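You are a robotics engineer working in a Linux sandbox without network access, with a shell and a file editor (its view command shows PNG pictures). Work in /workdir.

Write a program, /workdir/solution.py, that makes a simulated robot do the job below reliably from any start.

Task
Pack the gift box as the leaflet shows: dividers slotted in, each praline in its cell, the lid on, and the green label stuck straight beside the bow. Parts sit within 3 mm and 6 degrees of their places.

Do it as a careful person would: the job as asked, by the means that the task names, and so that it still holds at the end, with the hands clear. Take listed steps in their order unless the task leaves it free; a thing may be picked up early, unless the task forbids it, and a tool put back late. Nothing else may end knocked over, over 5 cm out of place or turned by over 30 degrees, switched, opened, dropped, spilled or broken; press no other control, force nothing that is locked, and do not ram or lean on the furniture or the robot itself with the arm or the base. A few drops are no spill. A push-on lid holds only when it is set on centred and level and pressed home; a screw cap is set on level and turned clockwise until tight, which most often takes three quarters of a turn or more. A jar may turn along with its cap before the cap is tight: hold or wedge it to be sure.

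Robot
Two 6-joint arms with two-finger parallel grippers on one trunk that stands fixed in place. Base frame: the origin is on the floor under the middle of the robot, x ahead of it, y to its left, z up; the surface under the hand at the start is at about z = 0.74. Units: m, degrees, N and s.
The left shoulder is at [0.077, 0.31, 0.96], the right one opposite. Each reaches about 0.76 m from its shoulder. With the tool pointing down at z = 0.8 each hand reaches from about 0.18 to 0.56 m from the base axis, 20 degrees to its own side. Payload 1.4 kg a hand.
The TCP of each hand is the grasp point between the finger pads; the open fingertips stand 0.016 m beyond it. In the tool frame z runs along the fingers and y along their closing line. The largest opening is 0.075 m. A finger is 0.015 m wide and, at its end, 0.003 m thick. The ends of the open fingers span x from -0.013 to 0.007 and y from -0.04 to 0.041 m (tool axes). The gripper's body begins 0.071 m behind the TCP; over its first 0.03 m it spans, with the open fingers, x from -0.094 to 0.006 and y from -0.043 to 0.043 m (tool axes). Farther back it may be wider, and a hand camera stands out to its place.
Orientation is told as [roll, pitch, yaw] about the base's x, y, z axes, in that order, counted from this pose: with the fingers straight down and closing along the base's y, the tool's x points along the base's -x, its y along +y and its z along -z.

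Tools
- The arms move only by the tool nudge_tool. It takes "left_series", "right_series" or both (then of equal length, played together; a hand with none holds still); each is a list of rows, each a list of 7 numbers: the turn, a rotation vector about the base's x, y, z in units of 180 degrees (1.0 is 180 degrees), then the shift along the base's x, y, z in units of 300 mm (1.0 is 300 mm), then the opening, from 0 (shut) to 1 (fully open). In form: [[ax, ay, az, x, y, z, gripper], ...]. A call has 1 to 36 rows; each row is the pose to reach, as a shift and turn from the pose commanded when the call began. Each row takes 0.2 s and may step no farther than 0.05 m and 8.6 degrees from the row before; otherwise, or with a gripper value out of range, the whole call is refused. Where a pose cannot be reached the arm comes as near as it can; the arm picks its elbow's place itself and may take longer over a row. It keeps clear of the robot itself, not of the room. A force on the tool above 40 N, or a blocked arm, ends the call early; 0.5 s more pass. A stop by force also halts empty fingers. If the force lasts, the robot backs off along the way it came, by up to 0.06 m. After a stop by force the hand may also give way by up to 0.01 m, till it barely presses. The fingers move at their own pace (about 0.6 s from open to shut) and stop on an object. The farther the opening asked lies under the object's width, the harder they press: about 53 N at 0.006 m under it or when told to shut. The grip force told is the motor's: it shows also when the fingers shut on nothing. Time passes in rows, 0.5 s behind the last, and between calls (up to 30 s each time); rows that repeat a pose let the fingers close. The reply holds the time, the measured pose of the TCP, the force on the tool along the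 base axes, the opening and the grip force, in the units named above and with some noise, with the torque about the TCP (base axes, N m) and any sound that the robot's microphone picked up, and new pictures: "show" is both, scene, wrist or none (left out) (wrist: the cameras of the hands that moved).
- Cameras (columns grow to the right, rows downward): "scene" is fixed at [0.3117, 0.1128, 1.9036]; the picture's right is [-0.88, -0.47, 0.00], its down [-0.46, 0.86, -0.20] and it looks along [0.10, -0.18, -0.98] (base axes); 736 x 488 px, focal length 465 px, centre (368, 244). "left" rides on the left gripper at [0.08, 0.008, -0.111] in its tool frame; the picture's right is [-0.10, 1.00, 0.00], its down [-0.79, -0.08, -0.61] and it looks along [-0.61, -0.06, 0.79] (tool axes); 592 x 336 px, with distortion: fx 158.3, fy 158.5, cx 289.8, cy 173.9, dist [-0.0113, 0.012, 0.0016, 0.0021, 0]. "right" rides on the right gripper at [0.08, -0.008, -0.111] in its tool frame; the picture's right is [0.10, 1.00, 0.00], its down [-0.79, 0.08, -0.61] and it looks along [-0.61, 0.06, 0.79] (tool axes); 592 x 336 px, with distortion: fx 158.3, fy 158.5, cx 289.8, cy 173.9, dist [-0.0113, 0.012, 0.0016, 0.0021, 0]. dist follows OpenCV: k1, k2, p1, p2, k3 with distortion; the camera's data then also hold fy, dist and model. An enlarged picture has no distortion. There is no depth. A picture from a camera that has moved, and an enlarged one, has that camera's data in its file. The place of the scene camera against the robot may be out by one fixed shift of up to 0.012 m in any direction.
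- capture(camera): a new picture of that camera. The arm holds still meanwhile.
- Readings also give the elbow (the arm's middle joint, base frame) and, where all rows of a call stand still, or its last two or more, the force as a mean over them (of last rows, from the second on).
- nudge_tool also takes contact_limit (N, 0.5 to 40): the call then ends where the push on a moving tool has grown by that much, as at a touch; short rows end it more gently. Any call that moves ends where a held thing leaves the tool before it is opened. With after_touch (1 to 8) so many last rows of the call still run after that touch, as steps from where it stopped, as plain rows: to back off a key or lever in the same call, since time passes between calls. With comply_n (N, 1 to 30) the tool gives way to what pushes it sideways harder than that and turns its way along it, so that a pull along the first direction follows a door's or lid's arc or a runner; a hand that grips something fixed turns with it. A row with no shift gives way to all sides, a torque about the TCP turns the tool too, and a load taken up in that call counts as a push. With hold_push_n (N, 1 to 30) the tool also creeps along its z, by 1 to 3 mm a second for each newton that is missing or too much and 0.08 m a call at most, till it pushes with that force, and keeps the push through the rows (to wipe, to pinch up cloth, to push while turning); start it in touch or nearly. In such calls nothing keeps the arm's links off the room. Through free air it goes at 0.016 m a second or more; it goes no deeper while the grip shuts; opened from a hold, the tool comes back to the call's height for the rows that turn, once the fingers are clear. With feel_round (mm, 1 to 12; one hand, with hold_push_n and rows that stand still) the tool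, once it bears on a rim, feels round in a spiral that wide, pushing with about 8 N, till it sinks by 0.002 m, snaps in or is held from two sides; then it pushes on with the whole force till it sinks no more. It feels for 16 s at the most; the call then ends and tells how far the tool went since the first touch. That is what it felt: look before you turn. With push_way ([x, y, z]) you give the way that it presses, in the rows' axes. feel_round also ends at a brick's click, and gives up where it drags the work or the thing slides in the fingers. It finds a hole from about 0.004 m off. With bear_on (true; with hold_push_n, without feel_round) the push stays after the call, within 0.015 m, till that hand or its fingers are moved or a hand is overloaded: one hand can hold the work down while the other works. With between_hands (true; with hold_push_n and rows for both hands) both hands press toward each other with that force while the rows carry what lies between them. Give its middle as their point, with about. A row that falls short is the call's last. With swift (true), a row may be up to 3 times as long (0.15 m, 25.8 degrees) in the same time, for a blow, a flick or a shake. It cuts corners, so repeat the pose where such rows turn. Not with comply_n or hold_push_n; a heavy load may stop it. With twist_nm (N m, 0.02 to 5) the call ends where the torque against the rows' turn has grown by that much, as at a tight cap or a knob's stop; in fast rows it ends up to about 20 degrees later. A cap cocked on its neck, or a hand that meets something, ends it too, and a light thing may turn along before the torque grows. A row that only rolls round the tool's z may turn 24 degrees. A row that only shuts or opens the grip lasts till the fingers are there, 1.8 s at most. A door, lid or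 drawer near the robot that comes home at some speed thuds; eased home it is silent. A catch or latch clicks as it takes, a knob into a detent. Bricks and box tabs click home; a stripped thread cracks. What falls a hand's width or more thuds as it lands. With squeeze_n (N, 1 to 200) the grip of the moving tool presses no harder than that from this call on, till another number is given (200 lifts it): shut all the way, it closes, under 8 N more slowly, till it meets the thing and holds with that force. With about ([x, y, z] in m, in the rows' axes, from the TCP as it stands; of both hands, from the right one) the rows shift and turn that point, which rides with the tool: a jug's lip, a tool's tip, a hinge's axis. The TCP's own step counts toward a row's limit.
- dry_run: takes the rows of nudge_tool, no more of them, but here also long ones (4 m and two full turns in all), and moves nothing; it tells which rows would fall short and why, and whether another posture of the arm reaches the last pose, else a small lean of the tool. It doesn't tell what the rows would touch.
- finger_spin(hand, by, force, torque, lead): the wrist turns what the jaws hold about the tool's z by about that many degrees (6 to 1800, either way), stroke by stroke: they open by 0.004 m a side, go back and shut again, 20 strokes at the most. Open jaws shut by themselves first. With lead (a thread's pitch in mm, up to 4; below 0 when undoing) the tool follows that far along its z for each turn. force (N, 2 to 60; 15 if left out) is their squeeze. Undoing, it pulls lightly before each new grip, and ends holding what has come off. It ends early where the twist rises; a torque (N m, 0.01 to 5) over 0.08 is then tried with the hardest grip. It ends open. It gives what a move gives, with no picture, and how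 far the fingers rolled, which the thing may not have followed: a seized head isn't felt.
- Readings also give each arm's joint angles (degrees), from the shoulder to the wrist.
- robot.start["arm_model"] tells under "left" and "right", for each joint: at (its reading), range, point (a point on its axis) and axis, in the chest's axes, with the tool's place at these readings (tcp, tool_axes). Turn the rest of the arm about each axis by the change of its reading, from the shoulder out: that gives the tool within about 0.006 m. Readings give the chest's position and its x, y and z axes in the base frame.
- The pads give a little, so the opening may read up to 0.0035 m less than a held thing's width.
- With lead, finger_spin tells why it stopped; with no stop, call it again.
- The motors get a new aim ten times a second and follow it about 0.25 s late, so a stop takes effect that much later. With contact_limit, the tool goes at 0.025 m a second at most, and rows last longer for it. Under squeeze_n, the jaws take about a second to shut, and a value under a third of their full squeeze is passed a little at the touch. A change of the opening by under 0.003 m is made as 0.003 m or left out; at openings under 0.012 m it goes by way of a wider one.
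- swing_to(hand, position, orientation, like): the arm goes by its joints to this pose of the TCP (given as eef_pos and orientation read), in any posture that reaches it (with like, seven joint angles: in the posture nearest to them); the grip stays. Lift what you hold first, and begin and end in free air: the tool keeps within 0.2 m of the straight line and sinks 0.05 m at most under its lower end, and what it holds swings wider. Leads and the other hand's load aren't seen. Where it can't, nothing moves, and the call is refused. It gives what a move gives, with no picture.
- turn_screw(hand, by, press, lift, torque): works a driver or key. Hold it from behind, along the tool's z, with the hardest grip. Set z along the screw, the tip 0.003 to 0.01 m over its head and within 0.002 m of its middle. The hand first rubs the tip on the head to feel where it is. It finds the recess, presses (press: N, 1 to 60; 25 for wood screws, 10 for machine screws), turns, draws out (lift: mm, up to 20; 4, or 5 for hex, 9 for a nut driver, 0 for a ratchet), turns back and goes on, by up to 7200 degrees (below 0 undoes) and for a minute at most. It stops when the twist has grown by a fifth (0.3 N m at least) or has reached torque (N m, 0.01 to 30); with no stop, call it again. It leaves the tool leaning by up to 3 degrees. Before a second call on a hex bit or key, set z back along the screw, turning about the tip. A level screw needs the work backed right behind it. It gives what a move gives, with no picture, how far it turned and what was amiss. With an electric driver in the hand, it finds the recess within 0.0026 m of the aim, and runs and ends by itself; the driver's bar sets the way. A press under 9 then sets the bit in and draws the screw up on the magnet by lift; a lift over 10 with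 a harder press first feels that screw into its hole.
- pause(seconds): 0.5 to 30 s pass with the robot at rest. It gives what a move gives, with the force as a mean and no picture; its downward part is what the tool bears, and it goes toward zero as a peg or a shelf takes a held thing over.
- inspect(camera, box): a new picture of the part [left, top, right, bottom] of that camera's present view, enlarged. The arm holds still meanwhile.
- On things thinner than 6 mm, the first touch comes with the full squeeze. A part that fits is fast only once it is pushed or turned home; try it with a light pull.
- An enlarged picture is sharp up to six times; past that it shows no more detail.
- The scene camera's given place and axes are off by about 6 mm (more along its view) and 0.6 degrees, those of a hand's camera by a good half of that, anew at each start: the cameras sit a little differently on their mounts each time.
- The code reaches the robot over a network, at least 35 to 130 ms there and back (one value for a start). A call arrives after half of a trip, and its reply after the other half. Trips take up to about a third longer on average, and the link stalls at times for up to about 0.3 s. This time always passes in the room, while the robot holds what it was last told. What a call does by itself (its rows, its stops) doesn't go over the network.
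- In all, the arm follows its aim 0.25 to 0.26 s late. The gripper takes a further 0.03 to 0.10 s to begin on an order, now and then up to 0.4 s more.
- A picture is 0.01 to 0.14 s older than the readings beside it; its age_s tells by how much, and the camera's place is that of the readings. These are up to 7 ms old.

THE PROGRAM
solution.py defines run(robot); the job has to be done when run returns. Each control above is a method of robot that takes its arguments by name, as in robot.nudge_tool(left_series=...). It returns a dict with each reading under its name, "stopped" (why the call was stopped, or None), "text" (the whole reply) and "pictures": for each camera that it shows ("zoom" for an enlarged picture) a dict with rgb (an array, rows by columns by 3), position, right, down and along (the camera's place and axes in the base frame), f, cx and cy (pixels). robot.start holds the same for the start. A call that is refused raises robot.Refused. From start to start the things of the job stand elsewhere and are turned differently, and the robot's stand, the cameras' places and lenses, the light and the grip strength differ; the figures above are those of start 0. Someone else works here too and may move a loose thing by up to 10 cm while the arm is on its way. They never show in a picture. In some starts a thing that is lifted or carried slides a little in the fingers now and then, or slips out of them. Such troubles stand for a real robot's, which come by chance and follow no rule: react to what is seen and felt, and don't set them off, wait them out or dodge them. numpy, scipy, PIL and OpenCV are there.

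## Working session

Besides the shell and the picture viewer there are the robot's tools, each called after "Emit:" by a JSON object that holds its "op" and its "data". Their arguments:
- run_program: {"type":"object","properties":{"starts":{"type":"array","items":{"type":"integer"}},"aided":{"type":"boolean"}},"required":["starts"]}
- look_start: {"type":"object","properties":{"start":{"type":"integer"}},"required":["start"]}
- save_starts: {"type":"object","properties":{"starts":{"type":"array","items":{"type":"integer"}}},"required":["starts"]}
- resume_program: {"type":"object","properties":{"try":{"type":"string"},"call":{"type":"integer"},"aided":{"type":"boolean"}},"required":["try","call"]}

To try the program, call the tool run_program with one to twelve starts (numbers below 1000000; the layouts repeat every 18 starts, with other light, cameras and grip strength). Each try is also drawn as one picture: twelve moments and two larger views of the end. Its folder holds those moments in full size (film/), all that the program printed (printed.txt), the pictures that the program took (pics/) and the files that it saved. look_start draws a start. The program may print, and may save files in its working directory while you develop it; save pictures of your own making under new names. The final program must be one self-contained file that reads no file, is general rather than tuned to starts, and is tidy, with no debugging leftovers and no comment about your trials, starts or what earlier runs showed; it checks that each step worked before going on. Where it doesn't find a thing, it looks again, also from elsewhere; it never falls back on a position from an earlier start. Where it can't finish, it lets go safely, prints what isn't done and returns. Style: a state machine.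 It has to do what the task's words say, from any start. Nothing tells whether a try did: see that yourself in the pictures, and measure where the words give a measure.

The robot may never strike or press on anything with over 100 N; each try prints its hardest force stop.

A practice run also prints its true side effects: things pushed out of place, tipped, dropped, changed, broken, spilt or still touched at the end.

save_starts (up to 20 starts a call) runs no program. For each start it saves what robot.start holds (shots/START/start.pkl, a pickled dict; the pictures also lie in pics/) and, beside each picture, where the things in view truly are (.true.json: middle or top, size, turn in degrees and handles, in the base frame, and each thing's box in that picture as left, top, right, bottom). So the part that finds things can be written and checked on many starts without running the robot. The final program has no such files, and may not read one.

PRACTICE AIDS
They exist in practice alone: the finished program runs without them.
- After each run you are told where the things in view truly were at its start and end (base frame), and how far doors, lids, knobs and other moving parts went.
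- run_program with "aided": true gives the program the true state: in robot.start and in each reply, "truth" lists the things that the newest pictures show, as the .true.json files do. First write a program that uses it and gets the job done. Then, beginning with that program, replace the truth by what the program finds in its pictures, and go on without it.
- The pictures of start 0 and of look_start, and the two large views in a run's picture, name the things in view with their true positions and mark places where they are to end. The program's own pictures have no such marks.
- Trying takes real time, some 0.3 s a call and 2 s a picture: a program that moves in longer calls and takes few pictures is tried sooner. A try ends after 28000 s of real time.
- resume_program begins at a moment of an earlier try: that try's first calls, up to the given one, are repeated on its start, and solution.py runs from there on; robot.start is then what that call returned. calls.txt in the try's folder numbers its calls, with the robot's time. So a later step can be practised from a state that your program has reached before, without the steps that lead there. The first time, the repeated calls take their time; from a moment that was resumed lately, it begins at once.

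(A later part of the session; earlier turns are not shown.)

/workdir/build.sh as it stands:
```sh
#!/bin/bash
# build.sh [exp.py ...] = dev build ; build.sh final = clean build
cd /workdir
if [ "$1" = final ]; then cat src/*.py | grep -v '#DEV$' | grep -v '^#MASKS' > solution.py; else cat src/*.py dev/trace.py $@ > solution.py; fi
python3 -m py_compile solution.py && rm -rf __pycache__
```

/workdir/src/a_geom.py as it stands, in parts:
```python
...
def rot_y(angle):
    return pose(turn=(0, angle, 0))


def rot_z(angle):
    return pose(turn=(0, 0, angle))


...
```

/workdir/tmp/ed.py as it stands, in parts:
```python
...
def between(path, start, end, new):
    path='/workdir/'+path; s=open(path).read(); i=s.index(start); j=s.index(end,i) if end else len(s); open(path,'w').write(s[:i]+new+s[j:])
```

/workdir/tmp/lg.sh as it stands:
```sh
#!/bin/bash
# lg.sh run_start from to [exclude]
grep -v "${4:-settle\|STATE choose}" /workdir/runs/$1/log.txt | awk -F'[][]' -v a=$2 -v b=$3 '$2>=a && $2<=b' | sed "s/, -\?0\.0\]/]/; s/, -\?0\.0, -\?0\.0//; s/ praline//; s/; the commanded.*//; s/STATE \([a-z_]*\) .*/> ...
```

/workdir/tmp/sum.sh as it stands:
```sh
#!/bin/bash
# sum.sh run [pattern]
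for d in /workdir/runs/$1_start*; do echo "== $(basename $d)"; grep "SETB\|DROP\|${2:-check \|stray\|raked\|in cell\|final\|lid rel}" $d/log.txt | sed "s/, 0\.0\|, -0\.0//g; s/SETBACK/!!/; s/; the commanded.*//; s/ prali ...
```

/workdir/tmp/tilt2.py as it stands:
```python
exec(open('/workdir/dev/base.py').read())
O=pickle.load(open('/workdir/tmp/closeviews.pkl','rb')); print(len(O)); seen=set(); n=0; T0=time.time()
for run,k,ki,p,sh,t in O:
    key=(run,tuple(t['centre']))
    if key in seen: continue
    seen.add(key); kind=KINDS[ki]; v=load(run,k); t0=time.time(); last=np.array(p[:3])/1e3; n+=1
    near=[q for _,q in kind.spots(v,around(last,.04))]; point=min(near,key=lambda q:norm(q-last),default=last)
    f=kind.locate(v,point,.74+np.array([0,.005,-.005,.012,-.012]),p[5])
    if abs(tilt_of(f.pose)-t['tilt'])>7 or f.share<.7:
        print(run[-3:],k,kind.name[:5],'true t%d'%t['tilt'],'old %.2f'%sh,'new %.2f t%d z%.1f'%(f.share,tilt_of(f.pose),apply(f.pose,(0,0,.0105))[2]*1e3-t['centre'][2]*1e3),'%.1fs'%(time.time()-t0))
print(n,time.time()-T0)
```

```bash
cd /workdir && (python3 tmp/tilt2.py > tmp/o1.txt &) ; python3 tmp/tilt3.py; sleep 100; cat tmp/o1.txt
```

```text
035_start105 489 dark dome 1 0.95 t23 [485.92  70.46 750.  ] 0.8
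035_start105 535 dark dome 1 0.82 t96 [481.88  18.9  749.3 ] 2.0
035_start105 542 dark dome 1 0.76 t95 [485.02  19.37 752.39] 1.7
035_start105 554 dark dome 1 0.69 t94 [503.38  27.28 751.84] 1.9
035_start105 565 dark dome 1 0.87 t89 [313.14  32.07 752.2 ] 2.0
035_start105 567 dark dome 1 0.79 t89 [313.48  31.89 752.11] 2.0
035_start105 587 dark dome 0 0.83 t95 [278.1  -96.94 760.  ] 2.5
035_start106 447 green pistachio 1 0.95 t37 [ 290.84 -147.39  763.11] 1.1
035_start106 461 green pistachio 1 0.95 t36 [ 289.97 -146.84  762.68] 1.2
035_start105 732 green pistachio 1 1.00 t0 [ 416.74 -174.53  753.74] 0.2
035_start105 687 white nut 1 0.81 t0 [ 311.5  -118.13  753.48] 0.1
032_start41 267 square milk 1 0.96 t2 [451.36 284.58 752.01] 3.5
```

```bash
cd /workdir && sleep 45; cat tmp/o1.txt
```

```text
354
t32 441 pink  true t0 old 0.00 new 0.00 t0 z-6.3 1.6s
t64 462 dark  true t21 old 0.79 new 0.80 t0 z-1.8 1.2s
t68 449 squar true t0 old 0.00 new 0.00 t180 z-0.5 3.7s
t74 428 white true t0 old 0.70 new 0.70 t0 z-5.9 1.8s
102 381 green true t0 old 0.84 new 0.93 t179 z-4.8 1.8s
105 630 pink  true t12 old 0.86 new 0.95 t21 z-2.6 0.4s
106 284 squar true t0 old 0.00 new 0.00 t179 z-0.5 2.8s
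t98 494 pink  true t0 old 0.00 new 0.00 t0 z-5.5 1.7s
175 129.8807487487793
```

```bash
cd /workdir && python3 - <<'E'
exec(open('tmp/ed.py').read())
between('src/d_parts.py','        steep = [rot_z(way)','            if best.share < doubt:','''        steep = [rot_z(way) @ rot_y(lean) for lean in (90, 45)[:1 + on_gold] for way in range(0, 360, 30)]
        good = 0.75 if on_gold else 0.9
        for leans, doubt, margin in ((slight, good, 0.04), (steep, good, 0.08), ([rot_y(180)], 0.75, 0.08)):
''')
E
grep -n -A8 "slight = " src/d_parts.py; cat tmp/ed.py; ./build.sh
```

```text
237:        slight = [rot_z(way) @ rot_y(18) for way in range(0, 360, 60)]
238-        steep = [rot_z(way) @ rot_y(lean) for lean in (90, 45)[:1 + on_gold] for way in range(0, 360, 30)]
239-        good = 0.75 if on_gold else 0.9
240-        for leans, doubt, margin in ((slight, good, 0.04), (steep, good, 0.08), ([rot_y(180)], 0.75, 0.08)):
241-            if best.share < doubt:
242-                fit = max((self.fit(view, middle @ lean @ inv(MIDDLE), (0.01, 0.01, 0.008, 8, 8, spin),
243-                                    yaws[:1] if abs(lean[2, 2]) < 0.1 else yaws, on_gold) for lean in leans),
244-                          key=lambda fit: fit.merit)
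245-                best = fit if fit.merit > best.merit + margin else best
def sub(path, old, new, count=1):
    path='/workdir/'+path; s=open(path).read(); assert old in s, (path, old); open(path,'w').write(s.replace(old,new,count))
def between(path, start, end, new):
    path='/workdir/'+path; s=open(path).read(); i=s.index(start); j=s.index(end,i) if end else len(s); open(path,'w').write(s[:i]+new+s[j:])
```

Emit:
{"op": "run_program", "data": {"starts": [110,112,118,119,121,122,108,111,113,114,123,124], "aided": true}}

```text
start 110: the program ran to its end; ended at 1773 s after 768 calls; force stops 0; side effects: none; picture: runs/039_start110/film.png
truly, at the start (base frame, m): praline box middle [0.491, -0.157, 0.756], turned -99.0 degrees; long divider middle [0.539, -0.466, 0.752], turned -107.0 degrees; short divider middle [0.489, -0.346, 0.752], turned -17.0 degrees; short divider middle [0.474, -0.394, 0.752], turned -17.0 degrees; short divider middle [0.46, -0.441, 0.752], turned -17.0 degrees; short divider middle [0.445, -0.489, 0.752], turned -17.0 degrees; short divider middle [0.43, -0.537, 0.752], turned -17.0 degrees; dark dome praline middle [0.434, 0.109, 0.751], turned 94.0 degrees; dark dome praline middle [0.526, 0.072, 0.756], turned 143.0 degrees; white nut praline middle [0.721, 0.277, 0.749], turned 19.0 degrees; white nut praline middle [0.768, 0.198, 0.749], turned 100.0 degrees; square milk praline middle [0.635, 0.284, 0.75], turned 56.0 degrees; square milk praline middle [0.549, 0.162, 0.755], turned -99.0 degrees; pink fluted praline middle [0.577, 0.103, 0.756], turned -123.0 degrees; pink fluted praline middle [0.595, 0.044, 0.756], turned -90.0 degrees; green pistachio praline middle [0.652, 0.102, 0.755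], turned -90.0 degrees
truly, at the end (base frame, m): praline box middle [0.367, -0.155, 0.756], turned 149.0 degrees; long divider middle [0.367, -0.155, 0.753], turned 149.0 degrees; short divider middle [0.434, -0.195, 0.753], turned 59.0 degrees; short divider middle [0.401, -0.175, 0.753], turned 59.0 degrees; short divider middle [0.367, -0.155, 0.753], turned 59.0 degrees; short divider middle [0.334, -0.135, 0.752], turned 59.0 degrees; short divider middle [0.3, -0.116, 0.752], turned 59.0 degrees; dark dome praline middle [0.441, -0.22, 0.756], turned 82.0 degrees; dark dome praline middle [0.293, -0.089, 0.755], turned 126.0 degrees; white nut praline middle [0.406, -0.201, 0.754], turned -26.0 degrees; white nut praline middle [0.327, -0.109, 0.753], turned 36.0 degrees; square milk praline middle [0.36, -0.13, 0.755], turned -31.0 degrees; square milk praline middle [0.374, -0.182, 0.755], turned 149.0 degrees; pink fluted praline middle [0.34, -0.163, 0.755], turned -139.0 degrees; pink fluted praline middle [0.393, -0.149, 0.756], turned -106.0 degrees; green pistachio praline middle [0.307, -0.141, 0.755], turned -151.0 degrees
The gift box is packed.

start 112: the program ran to its end; ended at 1710 s after 727 calls; force stops 0; side effects: none; picture: runs/039_start112/film.png
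truly, at the start (base frame, m): praline box middle [0.536, -0.131, 0.756], turned 92.0 degrees; long divider middle [0.512, -0.485, 0.752], turned -114.0 degrees; short divider middle [0.477, -0.36, 0.752], turned -24.0 degrees; short divider middle [0.457, -0.406, 0.752], turned -24.0 degrees; short divider middle [0.436, -0.451, 0.752], turned -24.0 degrees; short divider middle [0.416, -0.497, 0.752], turned -24.0 degrees; short divider middle [0.396, -0.543, 0.752], turned -24.0 degrees; dark dome praline middle [0.415, 0.138, 0.751], turned 0.0 degrees; dark dome praline middle [0.433, -0.02, 0.751], turned -58.0 degrees; white nut praline middle [0.789, 0.172, 0.749], turned -41.0 degrees; white nut praline middle [0.66, 0.181, 0.754], turned 38.0 degrees; square milk praline middle [0.418, 0.275, 0.75], turned 101.0 degrees; square milk praline middle [0.52, 0.194, 0.755], turned -121.0 degrees; pink fluted praline middle [0.595, 0.102, 0.756], turned -90.0 degrees; pink fluted praline middle [0.595, 0.045, 0.756], turned -90.0 degrees; green pistachio praline middle [0.715, 0.138, 0.75], turned -19.0 degrees
truly, at the end (base frame, m): praline box middle [0.371, -0.157, 0.756], turned -32.0 degrees; long divider middle [0.371, -0.157, 0.753], turned -32.0 degrees; short divider middle [0.438, -0.197, 0.753], turned 58.0 degrees; short divider middle [0.404, -0.177, 0.753], turned 58.0 degrees; short divider middle [0.372, -0.157, 0.753], turned 58.0 degrees; short divider middle [0.338, -0.136, 0.752], turned 58.0 degrees; short divider middle [0.304, -0.116, 0.752], turned 58.0 degrees; dark dome praline middle [0.444, -0.223, 0.756], turned -17.0 degrees; dark dome praline middle [0.299, -0.088, 0.755], turned -45.0 degrees; white nut praline middle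 [0.331, -0.109, 0.753], turned -130.0 degrees; white nut praline middle [0.41, -0.204, 0.754], turned 6.0 degrees; square milk praline middle [0.379, -0.183, 0.755], turned -32.0 degrees; square milk praline middle [0.365, -0.132, 0.755], turned 148.0 degrees; pink fluted praline middle [0.344, -0.163, 0.755], turned -106.0 degrees; pink fluted praline middle [0.397, -0.15, 0.756], turned -107.0 degrees; green pistachio praline middle [0.431, -0.17, 0.755], turned -92.0 degrees
The gift box is packed.

start 118: the program ran to its end; ended at 2143 s after 834 calls; force stops 0; side effects: none; picture: runs/039_start118/film.png
truly, at the start (base frame, m): praline box middle [0.357, -0.073, 0.756], turned 38.0 degrees; long divider middle [0.538, -0.41, 0.752], turned -98.0 degrees; short divider middle [0.469, -0.299, 0.752], turned -8.0 degrees; short divider middle [0.462, -0.349, 0.752], turned -8.0 degrees; short divider middle [0.456, -0.398, 0.752], turned -8.0 degrees; short divider middle [0.449, -0.448, 0.752], turned -8.0 degrees; short divider middle [0.442, -0.497, 0.752], turned -8.0 degrees; dark dome praline middle [0.36, 0.11, 0.751], turned -29.0 degrees; dark dome praline middle [0.468, 0.091, 0.755], turned 167.0 degrees; white nut praline middle [0.684, 0.267, 0.749], turned -41.0 degrees; white nut praline middle [0.599, 0.24, 0.754], turned -10.0 degrees; square milk praline middle [0.396, 0.322, 0.75], turned 119.0 degrees; square milk praline middle [0.32, 0.232, 0.75], turned -22.0 degrees; pink fluted praline middle [0.554, 0.144, 0.756], turned -90.0 degrees; pink fluted praline middle [0.555, 0.087, 0.756], turned -90.0 degrees; green pistachio praline middle [0.609, 0.175, 0.755], turned 26.0 degrees
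truly, at the end (base frame, m): praline box middle [0.352, -0.144, 0.756], turned -25.0 degrees; long divider middle [0.352, -0.144, 0.753], turned 155.0 degrees; short divider middle [0.423, -0.178, 0.753], turned 65.0 degrees; short divider middle [0.387, -0.161, 0.753], turned 65.0 degrees; short divider middle [0.351, -0.144, 0.753], turned 65.0 degrees; short divider middle [0.317, -0.127, 0.753], turned 65.0 degrees; short divider middle [0.281, -0.111, 0.752], turned 65.0 degrees; dark dome praline middle [0.431, -0.204, 0.756], turned -38.0 degrees; dark dome praline middle [0.272, -0.085, 0.755], turned 127.0 degrees; white nut praline middle [0.307, -0.102, 0.753], turned -81.0 degrees; white nut praline middle [0.396, -0.185, 0.754], turned -35.0 degrees; square milk praline middle [0.342, -0.118, 0.755], turned -26.0 degrees; square milk praline middle [0.359, -0.169, 0.755], turned -26.0 degrees; pink fluted praline middle [0.326, -0.154, 0.755], turned -115.0 degrees; pink fluted praline middle [0.379, -0.135, 0.756], turned -99.0 degrees; green pistachio praline middle [0.292, -0.135, 0.755], turned -26.0 degrees
Giving up: the lid is not to be seen
Not done: put the lid on, stick the label on

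start 119: the program ran to its end; ended at 1613 s after 721 calls; force stops 0; side effects: none; picture: runs/039_start119/film.png
truly, at the start (base frame, m): praline box middle [0.399, -0.184, 0.756], turned -180.0 degrees; long divider middle [0.509, -0.476, 0.752], turned -80.0 degrees; short divider middle [0.411, -0.391, 0.752], turned 10.0 degrees; short divider middle [0.419, -0.44, 0.752], turned 10.0 degrees; short divider middle [0.427, -0.49, 0.752], turned 10.0 degrees; short divider middle [0.436, -0.539, 0.752], turned 10.0 degrees; short divider middle [0.444, -0.588, 0.752], turned 10.0 degrees; dark dome praline middle [0.396, 0.129, 0.751], turned -46.0 degrees; dark dome praline middle [0.41, -0.063, 0.751], turned 126.0 degrees; white nut praline middle [0.661, 0.192, 0.754], turned -108.0 degrees; white nut praline middle [0.644, 0.138, 0.754], turned -108.0 degrees; square milk praline middle [0.324, 0.164, 0.75], turned -145.0 degrees; square milk praline middle [0.383, 0.226, 0.75], turned -33.0 degrees; pink fluted praline middle [0.572, 0.101, 0.756], turned -108.0 degrees; pink fluted praline middle [0.555, 0.037, 0.756], turned -25.0 degrees; green pistachio praline middle [0.627, 0.083, 0.755], turned -108.0 degrees
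truly, at the end (base frame, m): praline box middle [0.366, -0.165, 0.756], turned 148.0 degrees; long divider middle [0.366, -0.165, 0.753], turned -32.0 degrees; short divider middle [0.433, -0.207, 0.753], turned 58.0 degrees; short divider middle [0.399, -0.185, 0.753], turned 58.0 degrees; short divider middle [0.365, -0.165, 0.753], turned 58.0 degrees; short divider middle [0.333, -0.145, 0.753], turned 58.0 degrees; short divider middle [0.299, -0.124, 0.752], turned 59.0 degrees; dark dome praline middle [0.438, -0.231, 0.756], turned -63.0 degrees; dark dome praline middle [0.293, -0.099, 0.755], turned 152.0 degrees; white nut praline middle [0.327, -0.119, 0.754], turned -139.0 degrees; white nut praline middle [0.405, -0.211, 0.754], turned -139.0 degrees; square milk praline middle [0.373, -0.192, 0.755], turned 148.0 degrees; square milk praline middle [0.36, -0.139, 0.755], turned -32.0 degrees; pink fluted praline middle [0.338, -0.172, 0.755], turned -124.0 degrees; pink fluted praline middle [0.393, -0.158, 0.756], turned -35.0 degrees; green pistachio praline middle [0.305, -0.15, 0.755], turned -151.0 degrees
The gift box is packed.

start 121: the program ran to its end; ended at 1710 s after 768 calls; force stops 0; side effects: none; picture: runs/039_start121/film.png
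truly, at the start (base frame, m): praline box middle [0.435, -0.001, 0.756], turned -26.0 degrees; long divider middle [0.616, -0.327, 0.752], turned -94.0 degrees; short divider middle [0.539, -0.222, 0.752], turned -4.0 degrees; short divider middle [0.536, -0.272, 0.752], turned -4.0 degrees; short divider middle [0.533, -0.321, 0.752], turned -4.0 degrees; short divider middle [0.53, -0.371, 0.752], turned -4.0 degrees; short divider middle [0.527, -0.421, 0.752], turned -4.0 degrees; dark dome praline middle [0.421, 0.243, 0.751], turned 61.0 degrees; dark dome praline middle [0.393, 0.15, 0.751], turned 163.0 degrees; white nut praline middle [0.685, 0.385, 0.749], turned 125.0 degrees; white nut praline middle [0.668, 0.291, 0.749], turned 8.0 degrees; square milk praline middle [0.354, 0.475, 0.75], turned -49.0 degrees; square milk praline middle [0.488, 0.308, 0.755], turned -90.0 degrees; pink fluted praline middle [0.545, 0.251, 0.756], turned -90.0 degrees; pink fluted praline middle [0.545, 0.194, 0.756], turned -90.0 degrees; green pistachio praline middle [0.602, 0.252, 0.755], turned -90.0 degrees
truly, at the end (base frame, m): praline box middle [0.338, -0.153, 0.756], turned -11.0 degrees; long divider middle [0.338, -0.153, 0.753], turned 169.0 degrees; short divider middle [0.415, -0.168, 0.753], turned 79.0 degrees; short divider middle [0.377, -0.161, 0.753], turned 79.0 degrees; short divider middle [0.338, -0.153, 0.753], turned 79.0 degrees; short divider middle [0.3, -0.146, 0.753], turned 79.0 degrees; short divider middle [0.261, -0.138, 0.753], turned 79.0 degrees; dark dome praline middle [0.247, -0.117, 0.756], turned 50.0 degrees; dark dome praline middle [0.431, -0.189, 0.755], turned 167.0 degrees; white nut praline middle [0.285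, -0.123, 0.754], turned 98.0 degrees; white nut praline middle [0.392, -0.183, 0.753], turned -18.0 degrees; square milk praline middle [0.354, -0.176, 0.754], turned 169.0 degrees; square milk praline middle [0.323, -0.131, 0.755], turned 168.0 degrees; pink fluted praline middle [0.36, -0.139, 0.756], turned -56.0 degrees; pink fluted praline middle [0.316, -0.169, 0.755], turned -104.0 degrees; green pistachio praline middle [0.277, -0.161, 0.755], turned -131.0 degrees
The gift box is packed.

start 122: the program ran to its end; ended at 1679 s after 748 calls; force stops 0; side effects: none; picture: runs/039_start122/film.png
truly, at the start (base frame, m): praline box middle [0.378, -0.089, 0.756], turned 118.0 degrees; long divider middle [0.607, -0.366, 0.752], turned -89.0 degrees; short divider middle [0.522, -0.267, 0.752], turned 1.0 degrees; short divider middle [0.523, -0.317, 0.752], turned 1.0 degrees; short divider middle [0.524, -0.367, 0.752], turned 1.0 degrees; short divider middle [0.524, -0.417, 0.752], turned 1.0 degrees; short divider middle [0.525, -0.467, 0.752], turned 1.0 degrees; dark dome praline middle [0.452, 0.206, 0.754], turned -141.0 degrees; dark dome praline middle [0.38, 0.086, 0.751], turned 20.0 degrees; white nut praline middle [0.602, 0.315, 0.754], turned -90.0 degrees; white nut praline middle [0.694, 0.299, 0.749], turned 42.0 degrees; square milk praline middle [0.313, 0.351, 0.75], turned -155.0 degrees; square milk praline middle [0.372, 0.167, 0.75], turned -166.0 degrees; pink fluted praline middle [0.545, 0.201, 0.756], turned -90.0 degrees; pink fluted praline middle [0.496, 0.156, 0.756], turned -23.0 degrees; green pistachio praline middle [0.688, 0.218, 0.75], turned -50.0 degrees
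truly, at the end (base frame, m): praline box middle [0.349, -0.127, 0.756], turned 159.0 degrees; long divider middle [0.349, -0.127, 0.753], turned 159.0 degrees; short divider middle [0.423, -0.155, 0.753], turned 69.0 degrees; short divider middle [0.386, -0.141, 0.753], turned 69.0 degrees; short divider middle [0.35, -0.127, 0.753], turned 69.0 degrees; short divider middle [0.313, -0.112, 0.753], turned 69.0 degrees; short divider middle [0.277, -0.098, 0.752], turned 68.0 degrees; dark dome praline middle [0.266, -0.073, 0.755], turned 154.0 degrees; dark dome praline middle [0.433, -0.18, 0.756], turned 29.0 degrees; white nut praline middle [0.396, -0.167, 0.754], turned 143.0 degrees; white nut praline middle [0.302, -0.09, 0.753], turned 21.0 degrees; square milk praline middle [0.36, -0.152, 0.755], turned 159.0 degrees; square milk praline middle [0.338, -0.103, 0.755], turned 158.0 degrees; pink fluted praline middle [0.373, -0.115, 0.756], turned -112.0 degrees; pink fluted praline middle [0.323, -0.138, 0.755], turned -30.0 degrees; green pistachio praline middle [0.411, -0.129, 0.755], turned -82.0 degrees
The gift box is packed.

start 108: the program ran to its end; ended at 1619 s after 740 calls; force stops 0; side effects: none; picture: runs/039_start108/film.png
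truly, at the start (base frame, m): praline box middle [0.352, -0.109, 0.756], turned -53.0 degrees; long divider middle [0.544, -0.491, 0.752], turned -93.0 degrees; short divider middle [0.467, -0.386, 0.752], turned -3.0 degrees; short divider middle [0.464, -0.436, 0.752], turned -3.0 degrees; short divider middle [0.461, -0.486, 0.752], turned -3.0 degrees; short divider middle [0.458, -0.536, 0.752], turned -3.0 degrees; short divider middle [0.455, -0.586, 0.752], turned -3.0 degrees; dark dome praline middle [0.376, 0.103, 0.751], turned 37.0 degrees; dark dome praline middle [0.525, 0.045, 0.756], turned -93.0 degrees; white nut praline middle [0.628, 0.233, 0.754], turned 90.0 degrees; white nut praline middle [0.66, 0.162, 0.754], turned 39.0 degrees; square milk praline middle [0.435, 0.242, 0.75], turned 81.0 degrees; square milk praline middle [0.324, 0.145, 0.75], turned -130.0 degrees; pink fluted praline middle [0.582, 0.065, 0.756], turned 94.0 degrees; pink fluted praline middle [0.529, -0.089, 0.752], turned -64.0 degrees; green pistachio praline middle [0.642, 0.096, 0.755], turned -93.0 degrees
truly, at the end (base frame, m): praline box middle [0.366, -0.165, 0.756], turned -31.0 degrees; long divider middle [0.366, -0.164, 0.753], turned 148.0 degrees; short divider middle [0.433, -0.205, 0.753], turned 58.0 degrees; short divider middle [0.399, -0.185, 0.753], turned 59.0 degrees; short divider middle [0.366, -0.164, 0.753], turned 58.0 degrees; short divider middle [0.332, -0.143, 0.753], turned 59.0 degrees; short divider middle [0.299, -0.123, 0.752], turned 58.0 degrees; dark dome praline middle [0.439, -0.231, 0.756], turned 37.0 degrees; dark dome praline middle [0.292, -0.099, 0.755], turned -110.0 degrees; white nut praline middle [0.405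, -0.212, 0.754], turned 59.0 degrees; white nut praline middle [0.325, -0.119, 0.754], turned 8.0 degrees; square milk praline middle [0.359, -0.138, 0.755], turned -31.0 degrees; square milk praline middle [0.373, -0.191, 0.755], turned 149.0 degrees; pink fluted praline middle [0.392, -0.158, 0.756], turned 71.0 degrees; pink fluted praline middle [0.339, -0.171, 0.755], turned -34.0 degrees; green pistachio praline middle [0.305, -0.15, 0.755], turned -152.0 degrees
The gift box is packed.

start 111: the program ran to its end; ended at 1759 s after 761 calls; force stops 0; side effects: none; picture: runs/039_start111/film.png
truly, at the start (base frame, m): praline box middle [0.392, -0.178, 0.756], turned -106.0 degrees; long divider middle [0.469, -0.505, 0.752], turned -114.0 degrees; short divider middle [0.433, -0.38, 0.752], turned -24.0 degrees; short divider middle [0.413, -0.425, 0.752], turned -24.0 degrees; short divider middle [0.393, -0.471, 0.752], turned -24.0 degrees; short divider middle [0.373, -0.517, 0.752], turned -24.0 degrees; short divider middle [0.352, -0.563, 0.752], turned -24.0 degrees; dark dome praline middle [0.488, 0.115, 0.756], turned 54.0 degrees; dark dome praline middle [0.478, 0.056, 0.756], turned -87.0 degrees; white nut praline middle [0.602, 0.215, 0.754], turned -90.0 degrees; white nut praline middle [0.665, 0.145, 0.749], turned -52.0 degrees; square milk praline middle [0.488, 0.216, 0.755], turned -90.0 degrees; square milk praline middle [0.488, 0.159, 0.755], turned -90.0 degrees; pink fluted praline middle [0.545, 0.102, 0.756], turned -90.0 degrees; pink fluted praline middle [0.57, 0.031, 0.756], turned -173.0 degrees; green pistachio praline middle [0.64, 0.085, 0.753], turned 68.0 degrees
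truly, at the end (base frame, m): praline box middle [0.364, -0.158, 0.756], turned 149.0 degrees; long divider middle [0.364, -0.158, 0.753], turned 149.0 degrees; short divider middle [0.432, -0.198, 0.753], turned 59.0 degrees; short divider middle [0.398, -0.178, 0.753], turned 59.0 degrees; short divider middle [0.364, -0.158, 0.753], turned 60.0 degrees; short divider middle [0.331, -0.138, 0.753], turned 60.0 degrees; short divider middle [0.297, -0.118, 0.752], turned 59.0 degrees; dark dome praline middle [0.29, -0.092, 0.755], turned 37.0 degrees; dark dome praline middle [0.438, -0.223, 0.756], turned -103.0 degrees; white nut praline middle [0.405, -0.205, 0.754], turned -120.0 degrees; white nut praline middle [0.324, -0.113, 0.754], turned -68.0 degrees; square milk praline middle [0.357, -0.132, 0.755], turned 150.0 degrees; square milk praline middle [0.371, -0.186, 0.755], turned -30.0 degrees; pink fluted praline middle [0.337, -0.163, 0.755], turned -105.0 degrees; pink fluted praline middle [0.391, -0.151, 0.756], turned 171.0 degrees; green pistachio praline middle [0.302, -0.145, 0.755], turned 28.0 degrees
Giving up: there is no way to reach the label
Not done: stick the label on

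start 113: the program ran to its end; ended at 1660 s after 718 calls; force stops 0; side effects: none; picture: runs/039_start113/film.png
truly, at the start (base frame, m): praline box middle [0.384, -0.087, 0.756], turned -54.0 degrees; long divider middle [0.59, -0.403, 0.752], turned -97.0 degrees; short divider middle [0.52, -0.293, 0.752], turned -7.0 degrees; short divider middle [0.514, -0.343, 0.752], turned -7.0 degrees; short divider middle [0.507, -0.392, 0.752], turned -7.0 degrees; short divider middle [0.501, -0.442, 0.752], turned -7.0 degrees; short divider middle [0.495, -0.492, 0.752], turned -7.0 degrees; dark dome praline middle [0.441, 0.136, 0.755], turned -135.0 degrees; dark dome praline middle [0.448, 0.07, 0.756], turned 31.0 degrees; white nut praline middle [0.589, 0.252, 0.754], turned -92.0 degrees; white nut praline middle [0.696, 0.16, 0.749], turned -82.0 degrees; square milk praline middle [0.454, 0.277, 0.755], turned -34.0 degrees; square milk praline middle [0.473, 0.2, 0.755], turned -92.0 degrees; pink fluted praline middle [0.527, 0.14, 0.756], turned -92.0 degrees; pink fluted praline middle [0.533, 0.051, 0.754], turned -13.0 degrees; green pistachio praline middle [0.609, 0.177, 0.755], turned 99.0 degrees
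truly, at the end (base frame, m): praline box middle [0.35, -0.14, 0.756], turned -21.0 degrees; long divider middle [0.351, -0.14, 0.753], turned 159.0 degrees; short divider middle [0.423, -0.168, 0.753], turned 69.0 degrees; short divider middle [0.387, -0.154, 0.753], turned 69.0 degrees; short divider middle [0.351, -0.14, 0.753], turned 69.0 degrees; short divider middle [0.313, -0.126, 0.753], turned 69.0 degrees; short divider middle [0.278, -0.112, 0.752], turned 69.0 degrees; dark dome praline middle [0.435, -0.192, 0.756], turned -175.0 degrees; dark dome praline middle [0.268, -0.087, 0.755], turned 25.0 degrees; white nut praline middle [0.398, -0.179, 0.754], turned -126.0 degrees; white nut praline middle [0.303, -0.1, 0.753], turned -103.0 degrees; square milk praline middle [0.339, -0.114, 0.755], turned -22.0 degrees; square milk praline middle [0.363, -0.165, 0.755], turned 159.0 degrees; pink fluted praline middle [0.325, -0.151, 0.755], turned -115.0 degrees; pink fluted praline middle [0.376, -0.13, 0.756], turned 13.0 degrees; green pistachio praline middle [0.289, -0.137, 0.755], turned 38.0 degrees
The gift box is packed.

start 114: the program ran to its end; ended at 1727 s after 773 calls; force stops 0; side effects: none; picture: runs/039_start114/film.png
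truly, at the start (base frame, m): praline box middle [0.467, -0.151, 0.756], turned -87.0 degrees; long divider middle [0.557, -0.431, 0.752], turned -83.0 degrees; short divider middle [0.462, -0.342, 0.752], turned 7.0 degrees; short divider middle [0.468, -0.391, 0.752], turned 7.0 degrees; short divider middle [0.474, -0.441, 0.752], turned 7.0 degrees; short divider middle [0.481, -0.491, 0.752], turned 7.0 degrees; short divider middle [0.487, -0.54, 0.752], turned 7.0 degrees; dark dome praline middle [0.385, 0.026, 0.751], turned 27.0 degrees; dark dome praline middle [0.385, -0.047, 0.751], turned -76.0 degrees; white nut praline middle [0.641, 0.244, 0.752], turned -64.0 degrees; white nut praline middle [0.622, 0.176, 0.754], turned 150.0 degrees; square milk praline middle [0.311, 0.191, 0.75], turned -114.0 degrees; square milk praline middle [0.416, 0.15, 0.75], turned 179.0 degrees; pink fluted praline middle [0.548, 0.113, 0.756], turned -90.0 degrees; pink fluted praline middle [0.565, 0.039, 0.756], turned -68.0 degrees; green pistachio praline middle [0.641, 0.123, 0.753], turned 49.0 degrees
truly, at the end (base frame, m): praline box middle [0.364, -0.166, 0.756], turned 150.0 degrees; long divider middle [0.364, -0.166, 0.753], turned 150.0 degrees; short divider middle [0.432, -0.204, 0.753], turned 60.0 degrees; short divider middle [0.398, -0.185, 0.753], turned 60.0 degrees; short divider middle [0.365, -0.166, 0.753], turned 60.0 degrees; short divider middle [0.33, -0.146, 0.753], turned 60.0 degrees; short divider middle [0.296, -0.127, 0.752], turned 60.0 degrees; dark dome praline middle [0.288, -0.101, 0.755], turned 27.0 degrees; dark dome praline middle [0.439, -0.23, 0.756], turned -60.0 degrees; white nut praline middle [0.403, -0.213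, 0.754], turned -91.0 degrees; white nut praline middle [0.323, -0.12, 0.754], turned 120.0 degrees; square milk praline middle [0.372, -0.193, 0.755], turned 150.0 degrees; square milk praline middle [0.357, -0.14, 0.755], turned 150.0 degrees; pink fluted praline middle [0.337, -0.173, 0.755], turned -105.0 degrees; pink fluted praline middle [0.392, -0.159, 0.756], turned -82.0 degrees; green pistachio praline middle [0.304, -0.152, 0.755], turned 30.0 degrees
The gift box is packed.

start 123: the program ran to its end; ended at 1727 s after 786 calls; force stops 0; side effects: none; picture: runs/039_start123/film.png
truly, at the start (base frame, m): praline box middle [0.331, -0.112, 0.755], turned 100.0 degrees; long divider middle [0.587, -0.415, 0.752], turned -82.0 degrees; short divider middle [0.49, -0.328, 0.752], turned 8.0 degrees; short divider middle [0.497, -0.377, 0.752], turned 8.0 degrees; short divider middle [0.505, -0.427, 0.752], turned 8.0 degrees; short divider middle [0.512, -0.476, 0.752], turned 8.0 degrees; short divider middle [0.519, -0.526, 0.752], turned 8.0 degrees; dark dome praline middle [0.489, 0.139, 0.756], turned 20.0 degrees; dark dome praline middle [0.489, 0.065, 0.755], turned 77.0 degrees; white nut praline middle [0.676, 0.187, 0.749], turned -27.0 degrees; white nut praline middle [0.595, 0.183, 0.754], turned 159.0 degrees; square milk praline middle [0.469, 0.287, 0.755], turned 67.0 degrees; square milk praline middle [0.467, 0.196, 0.755], turned -33.0 degrees; pink fluted praline middle [0.545, 0.152, 0.756], turned -90.0 degrees; pink fluted praline middle [0.547, 0.057, 0.753], turned -83.0 degrees; green pistachio praline middle [0.675, 0.087, 0.75], turned 143.0 degrees
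truly, at the end (base frame, m): praline box middle [0.367, -0.144, 0.756], turned -35.0 degrees; long divider middle [0.367, -0.144, 0.753], turned 145.0 degrees; short divider middle [0.431, -0.189, 0.753], turned 55.0 degrees; short divider middle [0.399, -0.167, 0.753], turned 55.0 degrees; short divider middle [0.367, -0.144, 0.753], turned 56.0 degrees; short divider middle [0.335, -0.121, 0.753], turned 55.0 degrees; short divider middle [0.303, -0.1, 0.752], turned 55.0 degrees; dark dome praline middle [0.436, -0.215, 0.756], turned 1.0 degrees; dark dome praline middle [0.298, -0.073, 0.755], turned 121.0 degrees; white nut praline middle [0.329, -0.097, 0.754], turned -62.0 degrees; white nut praline middle [0.403, -0.192, 0.754], turned 124.0 degrees; square milk praline middle [0.372, -0.171, 0.755], turned -35.0 degrees; square milk praline middle [0.361, -0.118, 0.755], turned -35.0 degrees; pink fluted praline middle [0.34, -0.149, 0.755], turned -125.0 degrees; pink fluted praline middle [0.394, -0.139, 0.756], turned -87.0 degrees; green pistachio praline middle [0.427, -0.162, 0.755], turned 25.0 degrees
The gift box is packed.

start 124: the program ran to its end; ended at 1635 s after 742 calls; force stops 0; side effects: none; picture: runs/039_start124/film.png
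truly, at the start (base frame, m): praline box middle [0.408, -0.129, 0.756], turned 69.0 degrees; long divider middle [0.616, -0.45, 0.752], turned -103.0 degrees; short divider middle [0.557, -0.334, 0.752], turned -13.0 degrees; short divider middle [0.546, -0.383, 0.752], turned -13.0 degrees; short divider middle [0.535, -0.432, 0.752], turned -13.0 degrees; short divider middle [0.524, -0.48, 0.752], turned -13.0 degrees; short divider middle [0.513, -0.529, 0.752], turned -13.0 degrees; dark dome praline middle [0.317, 0.089, 0.751], turned -177.0 degrees; dark dome praline middle [0.409, 0.109, 0.751], turned 171.0 degrees; white nut praline middle [0.634, 0.258, 0.752], turned 169.0 degrees; white nut praline middle [0.602, 0.208, 0.754], turned -90.0 degrees; square milk praline middle [0.474, 0.34, 0.75], turned -159.0 degrees; square milk praline middle [0.483, 0.228, 0.755], turned 82.0 degrees; pink fluted praline middle [0.545, 0.152, 0.756], turned -90.0 degrees; pink fluted praline middle [0.553, 0.067, 0.755], turned -29.0 degrees; green pistachio praline middle [0.602, 0.152, 0.755], turned -90.0 degrees
truly, at the end (base frame, m): praline box middle [0.365, -0.159, 0.756], turned -30.0 degrees; long divider middle [0.365, -0.159, 0.753], turned 149.0 degrees; short divider middle [0.433, -0.199, 0.753], turned 59.0 degrees; short divider middle [0.399, -0.179, 0.753], turned 59.0 degrees; short divider middle [0.365, -0.16, 0.753], turned 59.0 degrees; short divider middle [0.331, -0.14, 0.753], turned 59.0 degrees; short divider middle [0.298, -0.119, 0.752], turned 60.0 degrees; dark dome praline middle [0.44, -0.225, 0.756], turned -178.0 degrees; dark dome praline middle [0.291, -0.094, 0.755], turned 156.0 degrees; white nut praline middle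 [0.325, -0.113, 0.754], turned 139.0 degrees; white nut praline middle [0.405, -0.206, 0.754], turned -120.0 degrees; square milk praline middle [0.373, -0.187, 0.755], turned 150.0 degrees; square milk praline middle [0.358, -0.133, 0.755], turned -30.0 degrees; pink fluted praline middle [0.338, -0.165, 0.755], turned -121.0 degrees; pink fluted praline middle [0.392, -0.154, 0.756], turned 0.0 degrees; green pistachio praline middle [0.306, -0.146, 0.755], turned -150.0 degrees
The gift box is packed.
```

```bash
cd /workdir; tmp/sum.sh 039 "final\|lid rel\|stray\|raked" | cut -c1-130 | awk '!seen[substr($0,index($0,"]"))]++ || /^==/'
```

```text
== 039_start108
[299] !! the white nut is not where it was
[653] lid rel [-1.6, 0.6, -0.9, 0.8, -0.2] [-1.1, -1.9, 7.1]
[737] final 0.99 [-1.1, 0.1, 0.2, -0.2, -0.1, 0.5]
== 039_start110
[266] !! the square milk is not where it was
[573] !! there is no grip on the green pistachio
[582] raked [-44.5, 6.5] [1.5, -4.5, 1.0, 1.7, 0.3, -0.3] [0.8, -0.1, 0.2]
[624] !! there is no way to reach a
[692] lid rel [-2.3, 0.7, -1.1, 1.4, -0.2, -0.2] [-5.4, -2.5, 8.5]
[765] final 0.99 [-1.8, 0.4, -0.3, -0.2, -0.4]
== 039_start111
[473] !! stopped in row 9 (right hand): the held thing left the tool
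[638] !! the green pistachio keeps moving
[679] lid rel [-2.7, -1.4, -2.2, 0.6, -0.1, 0.1] [0.4, -1.0, 8.5]
[688] !! there is no way to reach the label
== 039_start112
[591] raked [-59.2, 9.9] [0.2, -5.0, 1.9, 1.1, -0.6] [1.4, -0.6]
[595] !! there is no grip on the white nut
[603] raked [-44.2, -8.5] [-0.4, -4.6, 1.2, 0.7, -0.1, -0.2] [-0.7, -0.2]
[656] lid rel [-2.3, -0.4, -0.4, 1.1, -0.1, 0.1] [-4.6, -3.1, 10.9]
[724] final 0.98 [-2.3, 0.4, -0.4, -0.2, -0.1, -0.1]
== 039_start113
[646] lid rel [-2.6, -2.6, -1.1, 0.3, 0.1, -0.1] [0.0, -1.8, 9.2]
[715] final 0.99 [-0.5, -0.1, 0.7, -0.3, -0.1, 0.6]
== 039_start114
[55] !! the looks at the box do not agree
[697] lid rel [-2.4, -1.7, -0.9, 0.3, -0.4] [-2.5, -1.1, 7.8]
[770] final 0.99 [-0.0, -0.7, 0.3, -0.3, -0.1, 0.2]
== 039_start118
[689] !! the lid is not to be seen
== 039_start119
[626] lid rel [-2.6, -0.8, -1.8, 0.6, -0.2, 0.2] [-0.8, -0.2, 5.9]
[718] final 0.98 [-0.6, 0.2, -0.4, -0.1, -0.1, 0.2]
== 039_start121
[675] lid rel [-2.3, 1.7, -1.6, 1.9, 0.4] [-2.0, -1.9, 6.7]
[765] final 0.99 [-1.4, -0.1, -1.0, 0.6]
== 039_start122
[669] lid rel [2.5, 1.0, -2.0, -0.8, 0.2, -0.1] [-1.5, -1.6, 7.8]
[745] final 0.98 [-1.0, 0.5, -0.4, -0.2, -0.1, 0.5]
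== 039_start123
[113] !! a divider stands 9 mm high
[702] lid rel [-1.6, -0.1, -1.0, 0.9, 0.1] [-1.2, -1.0, 8.0]
[783] final 0.99 [-1.9, -0.6, -0.4, -0.2, -0.1, 0.5]
== 039_start124
[357] !! stopped in row 7 (right hand): the held thing left the tool
[675] lid rel [-1.6, -1.8, -1.0, 0.6, -0.3, -0.2] [-2.0, -2.1, 9.5]
[739] final 0.99 [-1.7, -0.1, -0.2, -0.3, -0.1, 0.4]
```

View /workdir/runs/039_start118/film.png

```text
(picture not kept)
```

```bash
cd /workdir && W=150 tmp/lg.sh 039_start118 660 700 | tail -32; grep "recognise lid" runs/039_start118/log.txt | cut -c1-90 | head -12; cat tmp/show.py
```

```text
[660] green pistachio 1 0.95 t4 [315.2, 36.1, 740.0, 3.9, 4.6, -152.3]
[662] green pistachio 1 0.91 t0 [314.8, 36.8, 739.0, 0.8, 0.6, -152.3]
[662] take right packing_grip 0.02 [2.7, 1.6, 29.0, 168.8, 45.2, -22.2]
[667] pinch 0.0238
[667] >place_praline
[669] measure box 0.63 [351.1, -136.0, 739.1, 0.2, -0.4, 155.3]
[670] in hand 0.99 [-0.0, -1.4, -0.1, -1.9, 0.0, -0.5]
[673] release [0.5, -1.9, 3.6, -0.0, -0.1, 59.8] 
[674] opened 0.0238 0.0281
[675] >check_praline
[677] measure box 0.72 [350.2, -137.6, 741.7, -0.1, 0.3, 155.3]
[678] look at green pistachio 1.00 t0 [-0.2, -0.0, -0.6, -0.2, -0.1, -0.7]
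[678] check green pistachio [-0.2, -0.0, -0.6, -0.7] 
[678] >take_lid
[680] recognise lid 0.35 0.31 [784.2, -249.9, 736.3, -2.5, 1.3, -90.1]
[682] recognise lid 0.34 0.32 [781.3, -249.2, 739.8, -2.8, 1.1, -90.3]
[684] recognise lid 0.77 0.22 [419.2, -172.8, 744.1, 0.4, 0.6, -117.3]
[687] recognise lid 0.15 0.03 [777.4, -277.1, 747.4, -0.3, 0.4, -121.7]
[689] recognise lid 0.46 0.24 [385.2, -162.3, 745.4, 0.0, -0.2, -108.7]
[689] SETBACK the lid is not to be seen
[689] >recover
[693] >take_lid
[696] recognise lid 0.35 0.30 [782.8, -251.3, 737.9, -2.7, 0.8, -90.6]
[698] recognise lid 0.34 0.29 [782.3, -249.2, 737.5, -2.4, 1.6, -89.7]
[700] recognise lid 0.77 0.24 [418.6, -173.6, 746.6, -1.0, -1.0, -116.8]
[27] recognise lid 0.94 0.95 [596.9, -69.6, 737.5, -0.1, -0.1, -87.8]
[680] recognise lid 0.35 0.31 [784.2, -249.9, 736.3, -2.5, 1.3, -90.1]
[682] recognise lid 0.34 0.32 [781.3, -249.2, 739.8, -2.8, 1.1, -90.3]
[684] recognise lid 0.77 0.22 [419.2, -172.8, 744.1, 0.4, 0.6, -117.3]
[687] recognise lid 0.15 0.03 [777.4, -277.1, 747.4, -0.3, 0.4, -121.7]
[689] recognise lid 0.46 0.24 [385.2, -162.3, 745.4, 0.0, -0.2, -108.7]
[696] recognise lid 0.35 0.30 [782.8, -251.3, 737.9, -2.7, 0.8, -90.6]
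[698] recognise lid 0.34 0.29 [782.3, -249.2, 737.5, -2.4, 1.6, -89.7]
[700] recognise lid 0.77 0.24 [418.6, -173.6, 746.6, -1.0, -1.0, -116.8]
[703] recognise lid 0.15 0.05 [781.8, -268.6, 746.0, -1.8, -0.1, -145.1]
[705] recognise lid 0.46 0.27 [385.1, -163.6, 743.0, 1.2, -0.8, -108.9]
[712] recognise lid 0.35 0.32 [783.1, -249.6, 737.8, -2.4, 1.2, -90.0]
# show.py run:k[,k..] ... [cols=3] [scale=.85] : last overlay of each view
import sys,glob,cv2,numpy as np,pickle
ims=[];cols=3;sc=.85;raw=0;gain=1
for a in sys.argv[1:]:
    if '=' in a: exec(a.replace('scale','sc')); continue
    run,ks=a.split(':')
    for k in ks.split(','):
        f=sorted(glob.glob('/workdir/runs/%s*/t%03d_*'%(run,int(k))),key=lambda s:int(s.split('_')[-1][:-4]))
        if f and not raw: im=cv2.imread(f[-1])
        else:
            d=pickle.load(open(glob.glob('/workdir/runs/%s*/v%03d.pkl'%(run,int(k)))[0],'rb')); im=(d['pic']['rgb']*d['gains'])[:,:,::-1]
        im=cv2.resize((im*gain).clip(0,255).astype(np.uint8),None,fx=sc,fy=sc,interpolation=cv2.INTER_CUBIC if sc>1 else cv2.INTER_AREA); cv2.putText(im,run[-2:]+':'+k,(5,20),0,.6,(0,0,255),2); ims.append(im)
h=max(i.shape[0] for i in ims);w=max(i.shape[1] for i in ims);S=np.zeros(((len(ims)+cols-1)//cols*h,cols*w,3),np.uint8)
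for k,i in enumerate(ims): S[k//cols*h:k//cols*h+i.shape[0],k%cols*w:k%cols*w+i.shape[1]]=i
cv2.imwrite('/workdir/tmp/a.png',S)
```

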